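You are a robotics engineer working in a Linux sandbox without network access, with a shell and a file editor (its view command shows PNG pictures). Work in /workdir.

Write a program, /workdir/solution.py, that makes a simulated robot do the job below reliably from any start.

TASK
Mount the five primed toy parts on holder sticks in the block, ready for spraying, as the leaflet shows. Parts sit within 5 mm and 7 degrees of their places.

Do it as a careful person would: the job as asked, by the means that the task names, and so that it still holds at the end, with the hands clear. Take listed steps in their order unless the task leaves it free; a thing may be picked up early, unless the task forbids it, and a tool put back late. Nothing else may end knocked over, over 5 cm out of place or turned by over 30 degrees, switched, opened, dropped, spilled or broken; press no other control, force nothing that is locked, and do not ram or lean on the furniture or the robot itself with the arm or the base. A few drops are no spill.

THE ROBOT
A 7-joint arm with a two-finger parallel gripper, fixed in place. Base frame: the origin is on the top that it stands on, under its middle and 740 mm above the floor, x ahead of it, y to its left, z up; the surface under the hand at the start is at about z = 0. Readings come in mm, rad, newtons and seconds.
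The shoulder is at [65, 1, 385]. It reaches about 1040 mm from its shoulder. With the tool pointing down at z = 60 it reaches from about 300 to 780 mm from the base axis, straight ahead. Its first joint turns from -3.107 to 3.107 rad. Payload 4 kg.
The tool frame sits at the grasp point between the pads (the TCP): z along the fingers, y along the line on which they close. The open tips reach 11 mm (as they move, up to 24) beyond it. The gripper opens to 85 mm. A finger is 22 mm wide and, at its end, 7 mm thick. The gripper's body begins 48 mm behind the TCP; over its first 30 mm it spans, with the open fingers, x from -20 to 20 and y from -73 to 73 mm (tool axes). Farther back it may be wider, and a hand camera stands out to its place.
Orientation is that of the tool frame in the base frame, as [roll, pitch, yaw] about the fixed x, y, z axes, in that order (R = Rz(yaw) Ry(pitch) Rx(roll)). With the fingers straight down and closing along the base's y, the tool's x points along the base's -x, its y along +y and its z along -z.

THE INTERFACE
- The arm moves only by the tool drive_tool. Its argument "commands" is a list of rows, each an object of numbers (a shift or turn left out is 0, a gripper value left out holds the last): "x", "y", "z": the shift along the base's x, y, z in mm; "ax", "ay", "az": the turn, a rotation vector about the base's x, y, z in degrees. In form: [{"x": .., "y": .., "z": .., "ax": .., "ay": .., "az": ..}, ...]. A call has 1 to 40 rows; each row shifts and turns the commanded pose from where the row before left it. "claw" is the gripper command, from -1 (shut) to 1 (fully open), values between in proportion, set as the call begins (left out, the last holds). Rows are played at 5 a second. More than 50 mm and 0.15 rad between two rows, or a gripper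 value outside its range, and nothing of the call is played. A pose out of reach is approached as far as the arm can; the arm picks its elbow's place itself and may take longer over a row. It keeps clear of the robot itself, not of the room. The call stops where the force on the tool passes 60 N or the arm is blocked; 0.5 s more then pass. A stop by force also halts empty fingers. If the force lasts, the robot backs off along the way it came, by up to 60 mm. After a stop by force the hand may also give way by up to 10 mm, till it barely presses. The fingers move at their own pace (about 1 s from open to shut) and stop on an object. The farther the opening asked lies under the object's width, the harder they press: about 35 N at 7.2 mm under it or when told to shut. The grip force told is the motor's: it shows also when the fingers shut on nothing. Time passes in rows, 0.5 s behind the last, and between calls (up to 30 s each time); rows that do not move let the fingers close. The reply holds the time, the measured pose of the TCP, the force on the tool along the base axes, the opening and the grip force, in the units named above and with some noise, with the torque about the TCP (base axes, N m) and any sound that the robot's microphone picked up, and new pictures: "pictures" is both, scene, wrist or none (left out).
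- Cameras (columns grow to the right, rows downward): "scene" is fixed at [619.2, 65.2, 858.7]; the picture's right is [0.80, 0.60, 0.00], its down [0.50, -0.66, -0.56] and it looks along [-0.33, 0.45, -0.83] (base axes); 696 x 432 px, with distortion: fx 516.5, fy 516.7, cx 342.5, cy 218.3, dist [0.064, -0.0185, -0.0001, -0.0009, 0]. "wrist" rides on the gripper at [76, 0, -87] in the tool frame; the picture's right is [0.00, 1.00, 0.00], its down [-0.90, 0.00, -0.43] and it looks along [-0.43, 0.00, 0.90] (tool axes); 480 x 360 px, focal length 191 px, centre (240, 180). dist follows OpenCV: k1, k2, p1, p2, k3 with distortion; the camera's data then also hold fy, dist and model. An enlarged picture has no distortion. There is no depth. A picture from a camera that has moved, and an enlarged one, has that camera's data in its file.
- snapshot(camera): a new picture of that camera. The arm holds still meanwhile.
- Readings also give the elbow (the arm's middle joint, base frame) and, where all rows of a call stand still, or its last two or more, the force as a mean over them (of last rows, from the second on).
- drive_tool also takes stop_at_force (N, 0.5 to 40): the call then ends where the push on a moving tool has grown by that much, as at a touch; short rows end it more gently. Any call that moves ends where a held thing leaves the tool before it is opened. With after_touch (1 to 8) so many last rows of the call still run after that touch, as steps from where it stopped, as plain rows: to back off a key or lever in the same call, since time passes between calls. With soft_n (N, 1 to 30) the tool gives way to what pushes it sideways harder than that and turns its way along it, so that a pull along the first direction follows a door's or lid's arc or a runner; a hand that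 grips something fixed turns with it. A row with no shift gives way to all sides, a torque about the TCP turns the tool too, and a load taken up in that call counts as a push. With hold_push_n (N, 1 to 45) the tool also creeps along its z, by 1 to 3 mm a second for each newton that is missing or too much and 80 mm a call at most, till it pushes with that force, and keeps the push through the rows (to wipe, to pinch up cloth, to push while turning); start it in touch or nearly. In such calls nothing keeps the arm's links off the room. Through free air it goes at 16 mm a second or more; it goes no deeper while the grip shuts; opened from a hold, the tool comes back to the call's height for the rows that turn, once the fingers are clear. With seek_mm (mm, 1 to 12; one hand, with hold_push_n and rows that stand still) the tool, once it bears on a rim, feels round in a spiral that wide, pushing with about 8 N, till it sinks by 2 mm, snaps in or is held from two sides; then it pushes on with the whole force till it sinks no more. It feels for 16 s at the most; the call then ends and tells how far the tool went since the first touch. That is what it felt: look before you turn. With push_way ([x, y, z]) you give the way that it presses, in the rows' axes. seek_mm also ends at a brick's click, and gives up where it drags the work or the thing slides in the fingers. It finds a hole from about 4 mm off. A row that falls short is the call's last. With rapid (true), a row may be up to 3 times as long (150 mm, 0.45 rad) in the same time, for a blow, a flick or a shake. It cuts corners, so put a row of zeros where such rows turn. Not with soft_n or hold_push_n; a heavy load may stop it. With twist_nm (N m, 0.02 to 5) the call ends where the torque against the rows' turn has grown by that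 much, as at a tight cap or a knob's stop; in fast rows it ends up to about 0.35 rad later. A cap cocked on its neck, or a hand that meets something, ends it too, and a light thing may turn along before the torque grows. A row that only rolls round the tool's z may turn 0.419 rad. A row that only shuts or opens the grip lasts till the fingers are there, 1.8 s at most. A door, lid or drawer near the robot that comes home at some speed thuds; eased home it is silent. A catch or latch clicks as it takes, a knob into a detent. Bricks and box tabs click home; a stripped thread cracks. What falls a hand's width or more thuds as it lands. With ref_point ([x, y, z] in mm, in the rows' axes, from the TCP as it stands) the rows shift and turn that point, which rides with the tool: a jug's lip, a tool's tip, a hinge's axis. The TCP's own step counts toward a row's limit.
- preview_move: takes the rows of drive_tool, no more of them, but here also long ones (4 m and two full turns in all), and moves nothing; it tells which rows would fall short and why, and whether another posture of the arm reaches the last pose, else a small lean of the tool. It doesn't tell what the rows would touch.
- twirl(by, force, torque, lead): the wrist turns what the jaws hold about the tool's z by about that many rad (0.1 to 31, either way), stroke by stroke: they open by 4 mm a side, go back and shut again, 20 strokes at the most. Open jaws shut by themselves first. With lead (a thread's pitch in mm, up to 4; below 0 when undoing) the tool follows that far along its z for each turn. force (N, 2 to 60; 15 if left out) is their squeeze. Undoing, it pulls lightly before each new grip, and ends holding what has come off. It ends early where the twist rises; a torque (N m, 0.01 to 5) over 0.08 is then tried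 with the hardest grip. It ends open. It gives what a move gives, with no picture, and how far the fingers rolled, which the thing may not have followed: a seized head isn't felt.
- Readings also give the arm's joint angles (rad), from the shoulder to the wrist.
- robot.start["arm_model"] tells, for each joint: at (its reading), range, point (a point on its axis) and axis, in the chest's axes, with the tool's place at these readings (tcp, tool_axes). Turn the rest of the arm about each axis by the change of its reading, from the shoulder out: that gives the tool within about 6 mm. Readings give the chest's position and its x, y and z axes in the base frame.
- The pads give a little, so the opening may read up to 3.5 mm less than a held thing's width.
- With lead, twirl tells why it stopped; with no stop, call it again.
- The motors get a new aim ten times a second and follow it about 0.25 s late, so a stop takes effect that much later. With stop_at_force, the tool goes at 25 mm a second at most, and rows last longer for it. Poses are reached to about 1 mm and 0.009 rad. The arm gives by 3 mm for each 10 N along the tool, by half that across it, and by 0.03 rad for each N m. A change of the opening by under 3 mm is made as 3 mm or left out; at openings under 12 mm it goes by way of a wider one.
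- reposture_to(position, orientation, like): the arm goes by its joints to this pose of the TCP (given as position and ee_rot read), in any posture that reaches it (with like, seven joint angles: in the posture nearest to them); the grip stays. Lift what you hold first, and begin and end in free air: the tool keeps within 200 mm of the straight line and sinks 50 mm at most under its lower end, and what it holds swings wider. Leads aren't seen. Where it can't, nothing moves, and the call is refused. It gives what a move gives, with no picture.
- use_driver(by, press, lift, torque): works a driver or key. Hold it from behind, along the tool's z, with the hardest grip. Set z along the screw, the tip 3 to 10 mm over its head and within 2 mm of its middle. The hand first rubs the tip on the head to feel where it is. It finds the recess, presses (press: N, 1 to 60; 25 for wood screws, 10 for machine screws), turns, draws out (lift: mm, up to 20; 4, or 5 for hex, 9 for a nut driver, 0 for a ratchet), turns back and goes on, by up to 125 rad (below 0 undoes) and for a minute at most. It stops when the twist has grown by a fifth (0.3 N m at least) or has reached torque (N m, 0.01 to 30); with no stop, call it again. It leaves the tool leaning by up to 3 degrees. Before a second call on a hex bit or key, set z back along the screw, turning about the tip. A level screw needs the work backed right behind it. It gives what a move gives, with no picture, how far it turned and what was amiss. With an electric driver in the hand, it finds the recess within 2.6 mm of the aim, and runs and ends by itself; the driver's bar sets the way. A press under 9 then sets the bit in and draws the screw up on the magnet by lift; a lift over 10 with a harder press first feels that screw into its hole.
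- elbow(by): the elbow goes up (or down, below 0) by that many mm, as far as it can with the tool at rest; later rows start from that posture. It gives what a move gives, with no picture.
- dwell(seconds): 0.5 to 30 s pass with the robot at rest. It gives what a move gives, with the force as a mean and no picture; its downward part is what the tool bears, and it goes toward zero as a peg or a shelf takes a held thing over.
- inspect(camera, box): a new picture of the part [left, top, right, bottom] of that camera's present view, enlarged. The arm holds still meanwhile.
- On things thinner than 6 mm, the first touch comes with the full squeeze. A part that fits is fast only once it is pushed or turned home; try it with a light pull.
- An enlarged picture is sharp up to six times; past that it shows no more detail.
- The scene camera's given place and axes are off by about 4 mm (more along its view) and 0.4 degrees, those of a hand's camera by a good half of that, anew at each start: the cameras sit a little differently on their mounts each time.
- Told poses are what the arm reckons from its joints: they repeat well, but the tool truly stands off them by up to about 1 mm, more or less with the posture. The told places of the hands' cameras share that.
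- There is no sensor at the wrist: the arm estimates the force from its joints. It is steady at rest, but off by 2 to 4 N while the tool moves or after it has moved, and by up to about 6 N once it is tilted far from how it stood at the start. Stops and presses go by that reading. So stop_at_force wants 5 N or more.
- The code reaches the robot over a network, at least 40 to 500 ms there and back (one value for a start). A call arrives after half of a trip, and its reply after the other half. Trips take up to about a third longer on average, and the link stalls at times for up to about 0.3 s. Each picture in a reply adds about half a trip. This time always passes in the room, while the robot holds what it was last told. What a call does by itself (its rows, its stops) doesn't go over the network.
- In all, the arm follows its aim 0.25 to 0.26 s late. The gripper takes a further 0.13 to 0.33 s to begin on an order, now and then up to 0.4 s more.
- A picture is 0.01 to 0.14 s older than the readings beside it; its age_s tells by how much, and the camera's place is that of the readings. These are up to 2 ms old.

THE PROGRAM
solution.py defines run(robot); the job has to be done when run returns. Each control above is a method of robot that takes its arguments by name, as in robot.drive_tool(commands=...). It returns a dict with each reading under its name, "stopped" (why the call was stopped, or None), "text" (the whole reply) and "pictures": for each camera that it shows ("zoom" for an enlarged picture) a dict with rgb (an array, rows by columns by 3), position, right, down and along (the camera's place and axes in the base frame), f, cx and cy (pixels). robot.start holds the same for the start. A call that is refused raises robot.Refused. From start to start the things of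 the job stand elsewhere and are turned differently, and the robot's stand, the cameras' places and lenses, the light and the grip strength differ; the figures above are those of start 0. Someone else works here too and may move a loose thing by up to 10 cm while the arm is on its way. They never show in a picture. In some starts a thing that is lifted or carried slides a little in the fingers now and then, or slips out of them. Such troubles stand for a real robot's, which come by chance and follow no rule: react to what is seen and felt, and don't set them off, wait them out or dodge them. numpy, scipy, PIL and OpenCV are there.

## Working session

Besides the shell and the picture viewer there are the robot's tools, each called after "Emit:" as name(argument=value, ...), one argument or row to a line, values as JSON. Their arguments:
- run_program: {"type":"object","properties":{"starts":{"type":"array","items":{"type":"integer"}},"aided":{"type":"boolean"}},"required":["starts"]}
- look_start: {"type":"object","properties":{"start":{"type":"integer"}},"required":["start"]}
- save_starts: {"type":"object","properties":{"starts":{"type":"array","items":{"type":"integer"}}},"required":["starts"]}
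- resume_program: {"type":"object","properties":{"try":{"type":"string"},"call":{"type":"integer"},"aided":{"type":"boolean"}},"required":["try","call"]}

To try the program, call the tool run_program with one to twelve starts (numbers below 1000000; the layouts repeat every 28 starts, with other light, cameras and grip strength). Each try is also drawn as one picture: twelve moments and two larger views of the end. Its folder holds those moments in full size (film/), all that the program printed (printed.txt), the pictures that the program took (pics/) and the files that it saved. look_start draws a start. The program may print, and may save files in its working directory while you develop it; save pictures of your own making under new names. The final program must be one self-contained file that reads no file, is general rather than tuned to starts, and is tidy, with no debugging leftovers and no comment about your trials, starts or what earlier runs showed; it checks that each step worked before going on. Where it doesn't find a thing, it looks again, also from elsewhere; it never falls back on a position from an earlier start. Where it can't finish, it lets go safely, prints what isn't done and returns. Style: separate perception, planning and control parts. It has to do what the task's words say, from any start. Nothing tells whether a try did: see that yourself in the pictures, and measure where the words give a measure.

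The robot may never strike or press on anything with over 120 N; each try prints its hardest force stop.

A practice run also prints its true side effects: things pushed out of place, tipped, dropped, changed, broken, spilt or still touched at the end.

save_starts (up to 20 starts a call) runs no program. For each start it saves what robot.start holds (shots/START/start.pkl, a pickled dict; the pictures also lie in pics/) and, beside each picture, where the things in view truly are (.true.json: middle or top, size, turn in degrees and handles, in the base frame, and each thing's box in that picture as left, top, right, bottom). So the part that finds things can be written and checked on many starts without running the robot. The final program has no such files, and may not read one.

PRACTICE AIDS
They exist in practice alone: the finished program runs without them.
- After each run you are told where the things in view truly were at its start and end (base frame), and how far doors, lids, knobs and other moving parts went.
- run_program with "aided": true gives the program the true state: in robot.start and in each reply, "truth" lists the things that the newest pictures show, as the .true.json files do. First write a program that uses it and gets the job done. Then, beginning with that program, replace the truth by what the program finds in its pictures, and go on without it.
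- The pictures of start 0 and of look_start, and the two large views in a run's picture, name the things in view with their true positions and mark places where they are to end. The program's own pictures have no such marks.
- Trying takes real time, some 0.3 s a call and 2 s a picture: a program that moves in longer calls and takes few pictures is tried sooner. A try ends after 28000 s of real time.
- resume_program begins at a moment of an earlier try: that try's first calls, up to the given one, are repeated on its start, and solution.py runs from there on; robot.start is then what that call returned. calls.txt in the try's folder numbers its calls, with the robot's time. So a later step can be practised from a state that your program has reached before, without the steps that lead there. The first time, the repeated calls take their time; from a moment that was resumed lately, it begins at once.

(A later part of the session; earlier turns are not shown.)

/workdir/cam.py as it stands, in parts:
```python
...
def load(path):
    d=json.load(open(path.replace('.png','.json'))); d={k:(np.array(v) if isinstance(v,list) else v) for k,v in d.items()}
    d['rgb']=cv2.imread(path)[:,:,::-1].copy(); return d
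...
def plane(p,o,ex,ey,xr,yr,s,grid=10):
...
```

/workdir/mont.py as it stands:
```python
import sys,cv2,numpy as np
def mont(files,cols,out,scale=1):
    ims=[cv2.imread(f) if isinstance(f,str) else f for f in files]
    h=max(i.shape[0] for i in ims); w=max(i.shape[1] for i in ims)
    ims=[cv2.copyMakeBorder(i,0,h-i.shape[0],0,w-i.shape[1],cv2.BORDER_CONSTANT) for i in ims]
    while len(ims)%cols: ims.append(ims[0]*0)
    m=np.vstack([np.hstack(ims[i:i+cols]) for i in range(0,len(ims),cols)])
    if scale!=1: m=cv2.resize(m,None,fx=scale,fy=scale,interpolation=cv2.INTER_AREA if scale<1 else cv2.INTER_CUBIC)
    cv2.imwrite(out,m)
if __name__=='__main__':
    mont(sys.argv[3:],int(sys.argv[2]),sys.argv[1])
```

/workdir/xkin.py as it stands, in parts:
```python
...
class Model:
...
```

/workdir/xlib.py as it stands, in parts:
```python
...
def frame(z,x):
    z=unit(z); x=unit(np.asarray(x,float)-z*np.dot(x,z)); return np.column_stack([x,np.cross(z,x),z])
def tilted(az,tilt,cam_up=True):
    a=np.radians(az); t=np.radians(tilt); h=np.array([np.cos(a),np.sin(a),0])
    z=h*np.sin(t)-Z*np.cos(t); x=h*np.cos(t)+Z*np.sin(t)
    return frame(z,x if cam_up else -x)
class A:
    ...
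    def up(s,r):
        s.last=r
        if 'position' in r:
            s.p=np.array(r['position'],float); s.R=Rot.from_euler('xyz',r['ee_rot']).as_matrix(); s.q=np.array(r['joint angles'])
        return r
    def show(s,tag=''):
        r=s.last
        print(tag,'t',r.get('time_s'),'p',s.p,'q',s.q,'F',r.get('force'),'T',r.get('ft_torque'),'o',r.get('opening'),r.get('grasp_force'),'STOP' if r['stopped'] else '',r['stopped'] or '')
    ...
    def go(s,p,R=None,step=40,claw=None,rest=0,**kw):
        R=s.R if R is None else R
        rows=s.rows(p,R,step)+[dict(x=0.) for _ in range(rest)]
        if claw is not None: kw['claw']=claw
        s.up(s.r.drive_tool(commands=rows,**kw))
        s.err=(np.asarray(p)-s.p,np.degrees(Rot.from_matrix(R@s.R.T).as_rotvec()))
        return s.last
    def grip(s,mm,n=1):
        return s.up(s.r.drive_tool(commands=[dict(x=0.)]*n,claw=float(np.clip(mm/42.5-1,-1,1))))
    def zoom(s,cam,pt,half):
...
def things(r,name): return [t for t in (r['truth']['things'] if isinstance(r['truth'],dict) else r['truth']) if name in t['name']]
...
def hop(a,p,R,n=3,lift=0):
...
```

View /workdir/my/a.png

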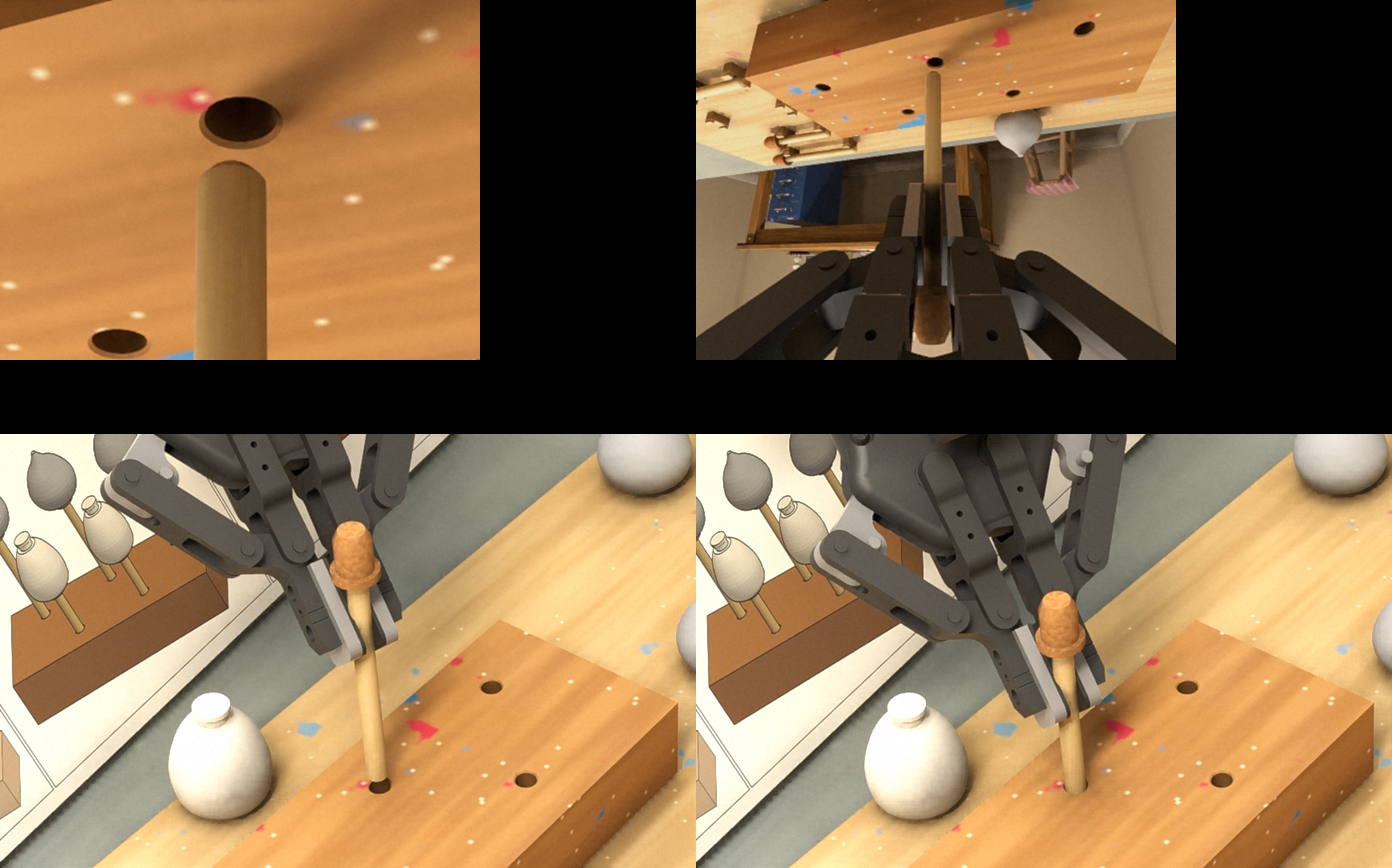

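```bash
cd /workdir; cat > solution.py <<'E'
import sys; sys.path.insert(0,'/workdir')
from xlib import *
def run(robot):
    s0=pickle.load(open('/workdir/shots/16/start.pkl','rb'))
    a=A(robot); a.m=Model(s0); a.scene=s0['pictures']['scene']
    a.up(robot.dwell(seconds=.5))
    def tr(name):
        r=robot.snapshot(camera='scene'); print('   TRUE',[(t['centre'],t['tilt'],t['foot_top_z']) for t in things(r,name)])
    hole=np.array([331,432.5,52.])
    a.grip(25,1); a.show(); tr('long')
    a.go(a.p-a.R[:,2]*50); a.go(a.p+[0,0,60]); tr('long')
    H=np.array([480,463,12.])
    R=tilted(90,0,True); R=tilted(90,0,False)
    R=frame(-Z,[0,1,0])
    a.grip(60,1)
    hop(a,H+[0,0,140],R,2)
    p=H+[0,0,16+11]
    a.go(p+[0,0,30],R,rest=1); a.go(p,R,step=10,rest=2); a.show(); a.zoom('wrist',H+[0,0,20],45)
    a.grip(0); a.show('grip'); tr('head')
    a.go(a.p+[0,0,150],R); a.show(); tr('head'); a.zoom('wrist',a.p+[0,0,-10],45)
    top=np.array([331,432.5,147.])
    a.go(top+[0,0,27+8],R,rest=3); a.show(); a.zoom('wrist',top,40); a.zoom('scene',top,60); tr('head')
    a.up(robot.dwell(seconds=.5)); a.show()
    for i in range(8):
        a.go(a.p+[0,0,-4],R,step=2,rest=3,stop_at_force=20); a.show('down'); tr('head')
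        if a.last['stopped'] or a.last['force'][2]>22: break
    a.zoom('wrist',top,40); a.zoom('scene',top,60); tr('long')
    a.grip(60); a.show(); a.go(a.p+[0,0,60]); tr('head'); tr('long'); a.zoom('scene',top,60); a.zoom('wrist',top,40)
E
```

```text
(no output)
```

Emit:
resume_program(
  try="runs/012_start16",
  call=20,
  aided=true,
)

```text
start 16: the program ran to its end; ended at 89 s after 47 calls; force stops 0; side effects: none; picture: runs/013_start16/film.png
truly, at the start (base frame, mm): stick block middle [353.0, 433.0, 32.0], turned 90.0 degrees; long holder stick middle [481.0, 222.0, 25.0], turned 180.0 degrees; long holder stick middle [385.0, 223.0, 25.0], turned 180.0 degrees; long holder stick middle [289.0, 224.0, 25.0], turned 180.0 degrees; short holder stick middle [433.0, 242.0, 25.0], turned 180.0 degrees; short holder stick middle [337.0, 242.0, 25.0], turned 180.0 degrees; primed toy head middle [480.0, 463.0, 34.0], turned -31.0 degrees; primed toy head middle [377.0, 608.0, 34.0], turned 58.0 degrees; primed toy head middle [272.0, 697.0, 34.0], turned 131.0 degrees; primed toy body middle [254.0, 424.0, 37.0], turned -38.0 degrees; primed toy body middle [357.0, 728.0, 37.0], turned 71.0 degrees; work board middle [383.0, 433.0, 12.0], turned 90.0 degrees; spraying stand leaflet middle [91.0, 479.0, 133.0], turned 95.0 degrees
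truly, at the end (base frame, mm): stick block middle [353.0, 433.0, 32.0], turned 90.0 degrees; long holder stick middle [481.0, 222.0, 25.0], turned 180.0 degrees; long holder stick middle [332.0, 434.0, 87.0], turned 174.0 degrees; long holder stick middle [289.0, 224.0, 25.0], turned 180.0 degrees; short holder stick middle [433.0, 242.0, 25.0], turned 180.0 degrees; short holder stick middle [337.0, 242.0, 25.0], turned 180.0 degrees; primed toy head middle [333.0, 435.0, 152.0], turned -30.0 degrees; primed toy head middle [377.0, 608.0, 34.0], turned 58.0 degrees; primed toy head middle [272.0, 697.0, 34.0], turned 131.0 degrees; primed toy body middle [254.0, 424.0, 37.0], turned -38.0 degrees; primed toy body middle [357.0, 728.0, 37.0], turned 71.0 degrees; work board middle [383.0, 433.0, 12.0], turned 90.0 degrees; spraying stand leaflet middle [91.0, 479.0, 133.0], turned 95.0 degrees
7.0, 608.0, 34.0], 0, [12.0, 56.0]), ([272.0, 697.0, 34.0], 0, [12.0, 56.0])]
down t 67.5 p [331.7 432.6 174. ] q [ 0.99  0.73 -0.02  1.59  0.02  0.81  0.55] F [2.6, -0.6, 0.2] T [0.06, 0.34, 0.07] o 44.8 22.8  
   TRUE [([332.0, 433.0, 169.0], 0, [147.0, 191.0]), ([377.0, 608.0, 34.0], 0, [12.0, 56.0]), ([272.0, 697.0, 34.0], 0, [12.0, 56.0])]
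down t 69.9 p [331.8 432.9 170.3] q [ 0.99  0.74 -0.02  1.59  0.02  0.81  0.54] F [2.2, -0.9, 0.3] T [0.15, 0.38, 0.12] o 44.8 23.4  
   TRUE [([332.0, 433.0, 165.0], 0, [143.0, 188.0]), ([377.0, 608.0, 34.0], 0, [12.0, 56.0]), ([272.0, 697.0, 34.0], 0, [12.0, 56.0])]
down t 72.2 p [331.5 432.8 165.9] q [ 0.99  0.75 -0.02  1.59  0.02  0.81  0.55] F [2.2, -1.7, 0.8] T [0.24, 0.19, 0.13] o 44.8 22.9  
   TRUE [([332.0, 433.0, 161.0], 0, [139.0, 183.0]), ([377.0, 608.0, 34.0], 0, [12.0, 56.0]), ([272.0, 697.0, 34.0], 0, [12.0, 56.0])]
down t 74.6 p [331.8 432.7 162. ] q [ 0.99  0.75 -0.02  1.59  0.02  0.8   0.54] F [1.7, -1.1, 0.7] T [0.26, 0.32, 0.08] o 44.8 22.2  
   TRUE [([332.0, 433.0, 157.0], 0, [135.0, 179.0]), ([377.0, 608.0, 34.0], 0, [12.0, 56.0]), ([272.0, 697.0, 34.0], 0, [12.0, 56.0])]
down t 76.9 p [331.7 432.7 157.9] q [ 0.99  0.76 -0.02  1.6   0.03  0.78  0.54] F [1.0, -1.5, 1.7] T [0.22, 0.02, -0.06] o 44.8 22.7  
   TRUE [([332.0, 433.0, 153.0], 0, [131.0, 175.0]), ([377.0, 608.0, 34.0], 0, [12.0, 56.0]), ([272.0, 697.0, 34.0], 0, [12.0, 56.0])]
down t 79.3 p [331.3 433.4 157. ] q [ 0.99  0.76 -0.02  1.61  0.03  0.77  0.54] F [0.4, -1.2, 7.2] T [0.27, 0.22, 0.07] o 44.8 23.1  
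   TRUE [([332.0, 433.0, 152.0], 0, [130.0, 174.0]), ([377.0, 608.0, 34.0], 0, [12.0, 56.0]), ([272.0, 697.0, 34.0], 0, [12.0, 56.0])]
down t 81.7 p [332.6 434.7 156.7] q [ 0.99  0.76 -0.03  1.59  0.02  0.78  0.55] F [-0.9, -1.7, 12.8] T [0.35, 0.2, -0.01] o 44.8 23.1  
   TRUE [([333.0, 435.0, 152.0], 1, [129.0, 174.0]), ([377.0, 608.0, 34.0], 0, [12.0, 56.0]), ([272.0, 697.0, 34.0], 0, [12.0, 56.0])]
   TRUE [([481.0, 222.0, 25.0], 90, [14.0, 36.0]), ([332.0, 434.0, 87.0], 1, [27.0, 147.0]), ([289.0, 224.0, 25.0], 90, [14.0, 36.0])]
 t 85.7 p [332.8 434.6 156.3] q [ 0.99  0.76 -0.03  1.6   0.02  0.78  0.55] F [-0.2, -1.7, 1.8] T [0.41, 0.11, -0.03] o 60.4 0.0  
   TRUE [([333.0, 435.0, 152.0], 1, [129.0, 175.0]), ([377.0, 608.0, 34.0], 0, [12.0, 56.0]), ([272.0, 697.0, 34.0], 0, [12.0, 56.0])]
   TRUE [([481.0, 222.0, 25.0], 90, [14.0, 36.0]), ([332.0, 434.0, 87.0], 1, [27.0, 147.0]), ([289.0, 224.0, 25.0], 90, [14.0, 36.0])]
```

```bash
cd /workdir; D=$(ls -d runs/* | tail -1); grep -v dq $D/printed.txt | cut -c1-230 | head -24;  python3 mont.py my/a.png 3 $(ls $D/pics/0*_zoom.png | tail -8)
```

```text
 t 38.5 p [318.3 436.5 109.1] q [1.47 1.03 0.01 1.6  0.94 1.   0.61] F [3.3, 2.1, 0.9] T [0.12, 0.34, -0.29] o 24.7 0.0  
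   TRUE [([481.0, 222.0, 25.0], 90, [14.0, 36.0]), ([331.0, 434.0, 87.0], 0, [27.0, 147.0]), ([289.0, 224.0, 25.0], 90, [14.0, 36.0])]
   TRUE [([481.0, 222.0, 25.0], 90, [14.0, 36.0]), ([331.0, 434.0, 87.0], 0, [27.0, 147.0]), ([289.0, 224.0, 25.0], 90, [14.0, 36.0])]
fk err [0.67 0.25 0.96] to [ 0.83  0.99 -0.    1.1   0.    1.06  0.74]
hop t 46.1 p [382.2 455.7 177.7] q [ 1.12  0.9  -0.05  1.29  0.44  1.13  0.72] F [1.6, 0.0, 0.4] T [0.04, 0.23, -0.18] o 59.7 0.1  
hop t 48.4 p [480.4 463.2 151.8] q [ 0.82  0.99 -0.03  1.1   0.03  1.06  0.72] F [0.6, -0.1, 0.2] T [0.02, 0.14, -0.2] o 59.7 0.1  
 t 52.1 p [479.3 463.1  38.6] q [ 0.82  1.16 -0.03  1.11  0.04  0.87  0.71] F [0.9, -1.0, 0.5] T [0.12, 0.07, 0.11] o 59.7 0.2  
grip t 54.9 p [479.3 463.1  38.9] q [ 0.82  1.16 -0.03  1.11  0.04  0.87  0.71] F [1.0, -1.0, 0.7] T [0.11, 0.08, 0.12] o 44.8 22.5  
   TRUE [([480.0, 463.0, 34.0], 0, [12.0, 56.0]), ([377.0, 608.0, 34.0], 0, [12.0, 56.0]), ([272.0, 697.0, 34.0], 0, [12.0, 56.0])]
 t 57.1 p [479.1 463.3 188.8] q [ 0.82  0.94 -0.03  1.06  0.03  1.13  0.72] F [-0.6, 1.1, -1.1] T [-0.12, -0.17, -0.11] o 44.8 22.4  
   TRUE [([480.0, 464.0, 184.0], 0, [162.0, 206.0]), ([377.0, 608.0, 34.0], 0, [12.0, 56.0])]
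 t 60.4 p [331.8 432.3 182.2] q [ 0.99  0.72 -0.03  1.59  0.02  0.83  0.55] F [1.4, 0.2, -0.9] T [-0.05, -0.01, 0.19] o 44.8 22.7  
   TRUE [([332.0, 432.0, 177.0], 1, [155.0, 200.0]), ([377.0, 608.0, 34.0], 0, [12.0, 56.0]), ([272.0, 697.0, 34.0], 0, [12.0, 56.0])]
 t 63.3 p [331.9 432.3 182.1] q [ 0.99  0.72 -0.03  1.59  0.02  0.83  0.55] F [1.3, 0.1, -0.9] T [-0.05, -0.02, 0.19] o 44.8 22.7  
down t 65.1 p [331.9 432.4 178.4] q [ 0.99  0.73 -0.02  1.58  0.02  0.84  0.55] F [1.8, -0.4, 0.5] T [0.02, 0.35, 0.03] o 44.8 23.4  
   TRUE [([332.0, 433.0, 173.0], 0, [151.0, 196.0]), ([377.0, 608.0, 34.0], 0, [12.0, 56.0]), ([272.0, 697.0, 34.0], 0, [12.0, 56.0])]
down t 67.5 p [331.7 432.6 174. ] q [ 0.99  0.73 -0.02  1.59  0.02  0.81  0.55] F [2.6, -0.6, 0.2] T [0.06, 0.34, 0.07] o 44.8 22.8  
   TRUE [([332.0, 433.0, 169.0], 0, [147.0, 191.0]), ([377.0, 608.0, 34.0], 0, [12.0, 56.0]), ([272.0, 697.0, 34.0], 0, [12.0, 56.0])]
down t 69.9 p [331.8 432.9 170.3] q [ 0.99  0.74 -0.02  1.59  0.02  0.81  0.54] F [2.2, -0.9, 0.3] T [0.15, 0.38, 0.12] o 44.8 23.4  
   TRUE [([332.0, 433.0, 165.0], 0, [143.0, 188.0]), ([377.0, 608.0, 34.0], 0, [12.0, 56.0]), ([272.0, 697.0, 34.0], 0, [12.0, 56.0])]
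down t 72.2 p [331.5 432.8 165.9] q [ 0.99  0.75 -0.02  1.59  0.02  0.81  0.55] F [2.2, -1.7, 0.8] T [0.24, 0.19, 0.13] o 44.8 22.9  
   TRUE [([332.0, 433.0, 161.0], 0, [139.0, 183.0]), ([377.0, 608.0, 34.0], 0, [12.0, 56.0]), ([272.0, 697.0, 34.0], 0, [12.0, 56.0])]
down t 74.6 p [331.8 432.7 162. ] q [ 0.99  0.75 -0.02  1.59  0.02  0.8   0.54] F [1.7, -1.1, 0.7] T [0.26, 0.32, 0.08] o 44.8 22.2  
   TRUE [([332.0, 433.0, 157.0], 0, [135.0, 179.0]), ([377.0, 608.0, 34.0], 0, [12.0, 56.0]), ([272.0, 697.0, 34.0], 0, [12.0, 56.0])]
```

View /workdir/my/a.png

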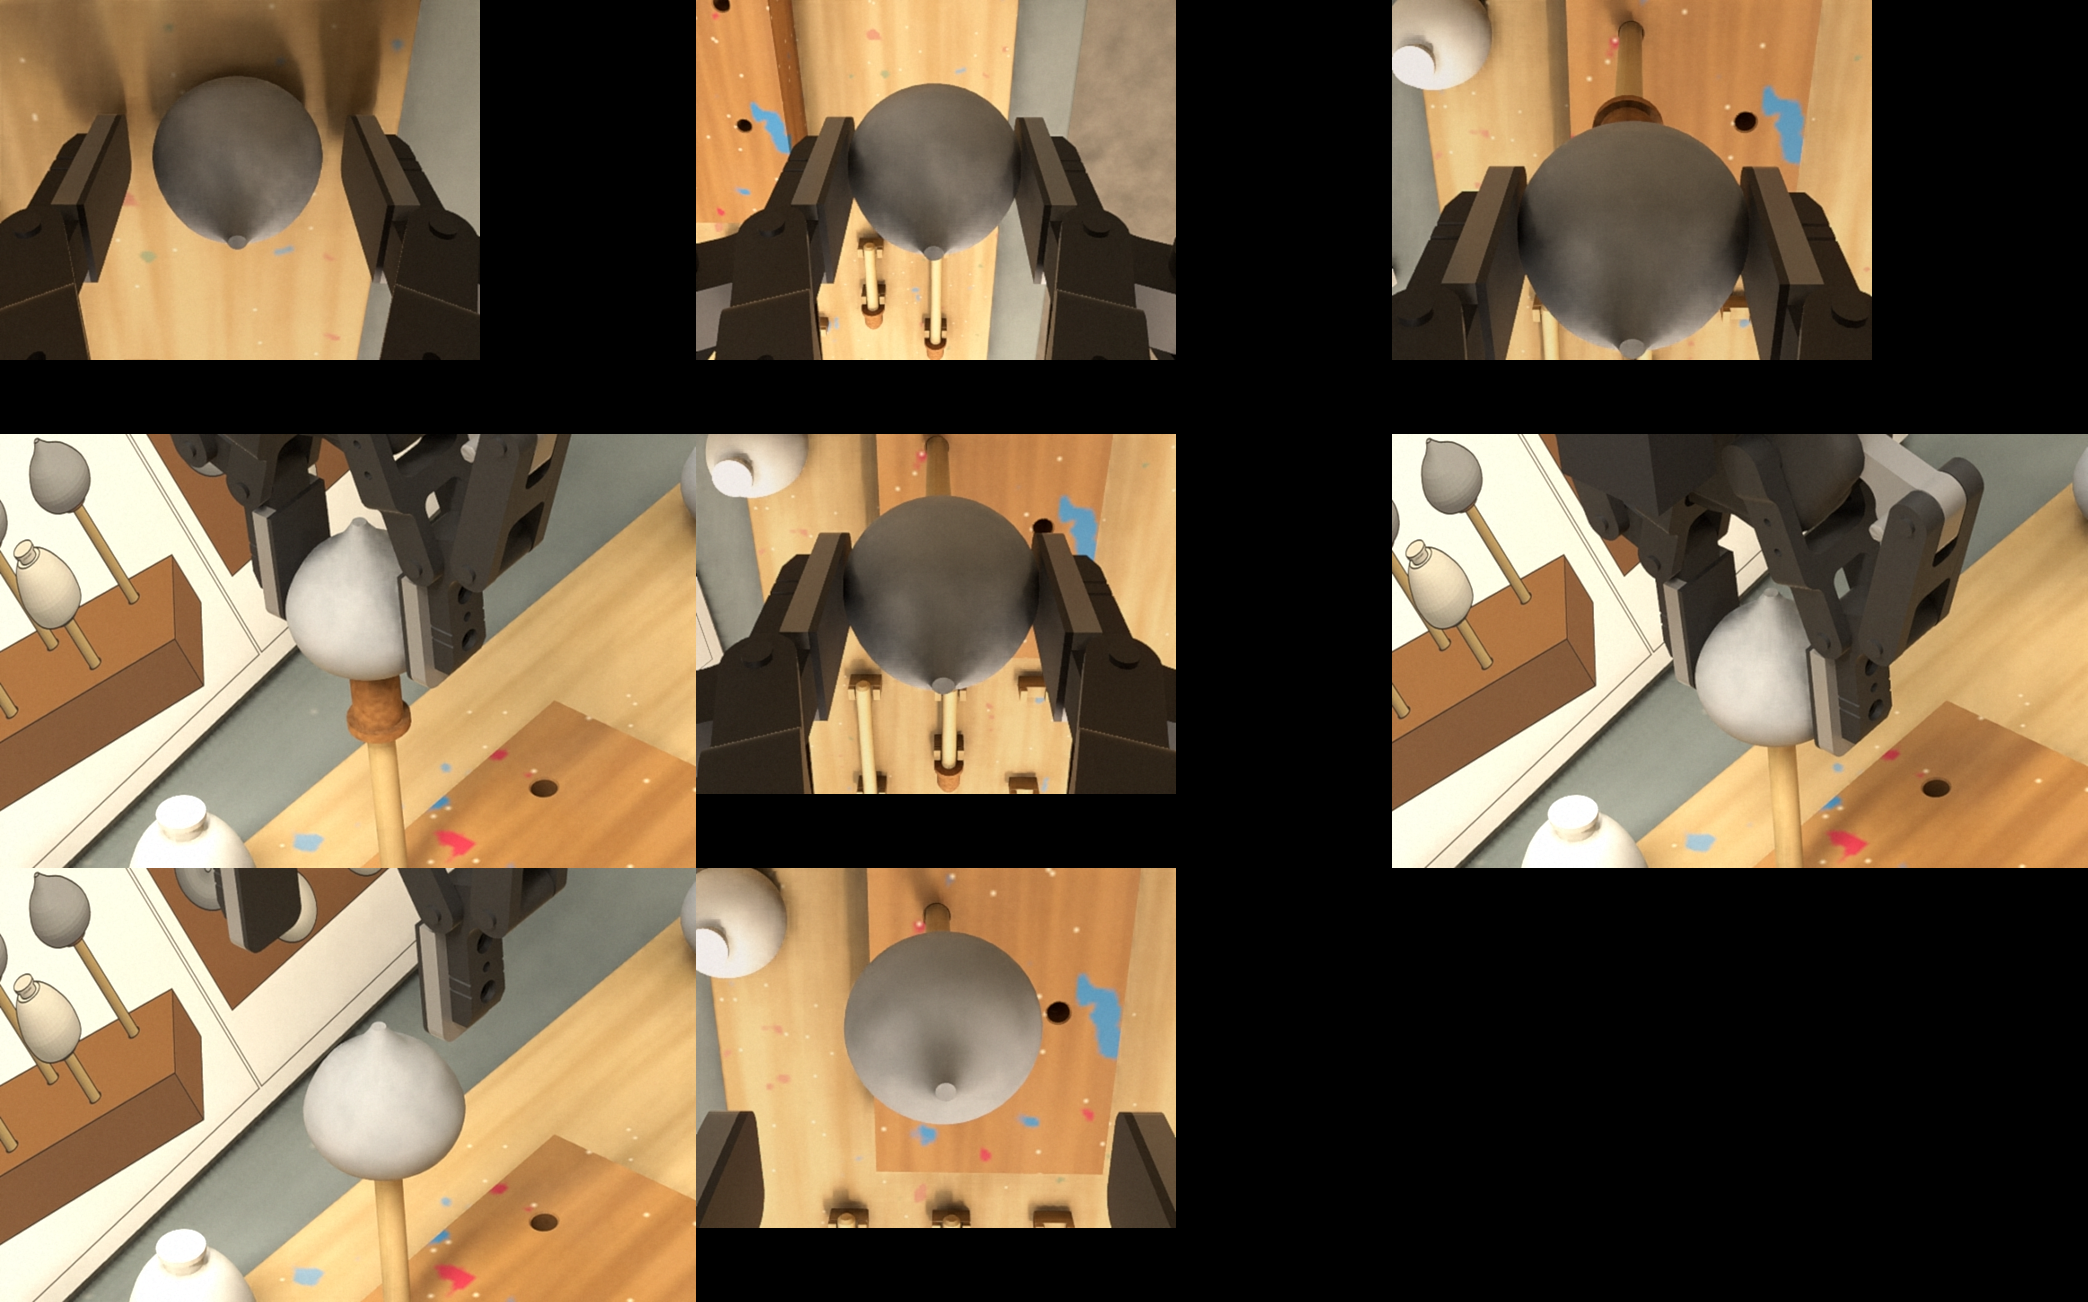

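```bash
cd /workdir
python3 -c "
from cam import *; from mont import mont
L=[]
for i in (0,3,8,12,14,21):
    p=load(f'shots/{i}/pics/000_scene.png'); t=json.load(open(f'shots/{i}/pics/000_scene.true.json'))['things']
    wb=[x for x in t if 'board' in x['name']]
    if wb: c=np.array(wb[0]['centre']); a=np.radians(wb[0]['yaw'])
    else: c=np.array([396,466,0.]); a=np.radians(89)
    c[2]=0; ex=np.array([np.cos(a),np.sin(a),0]); ey=np.array([np.sin(a),-np.cos(a),0])
    L.append(plane(p,c,ex,ey,(-700,800),(-700,300),.46,50))
mont(L,2,'my/a.png')
L=[]
for i in (1,6,14,19):
    p=load(f'shots/{i}/pics/000_scene.png'); p['rgb']=(255*(p['rgb']/255.)**.6).astype(np.uint8)
    L.append(plane(p,np.array([0,0,100.]),np.array([1.,0,0]),np.array([0,-1.,0]),(-300,250),(-250,250),.9,20))
mont(L,2,'my/b.png')
"
```

```text
(no output)
```

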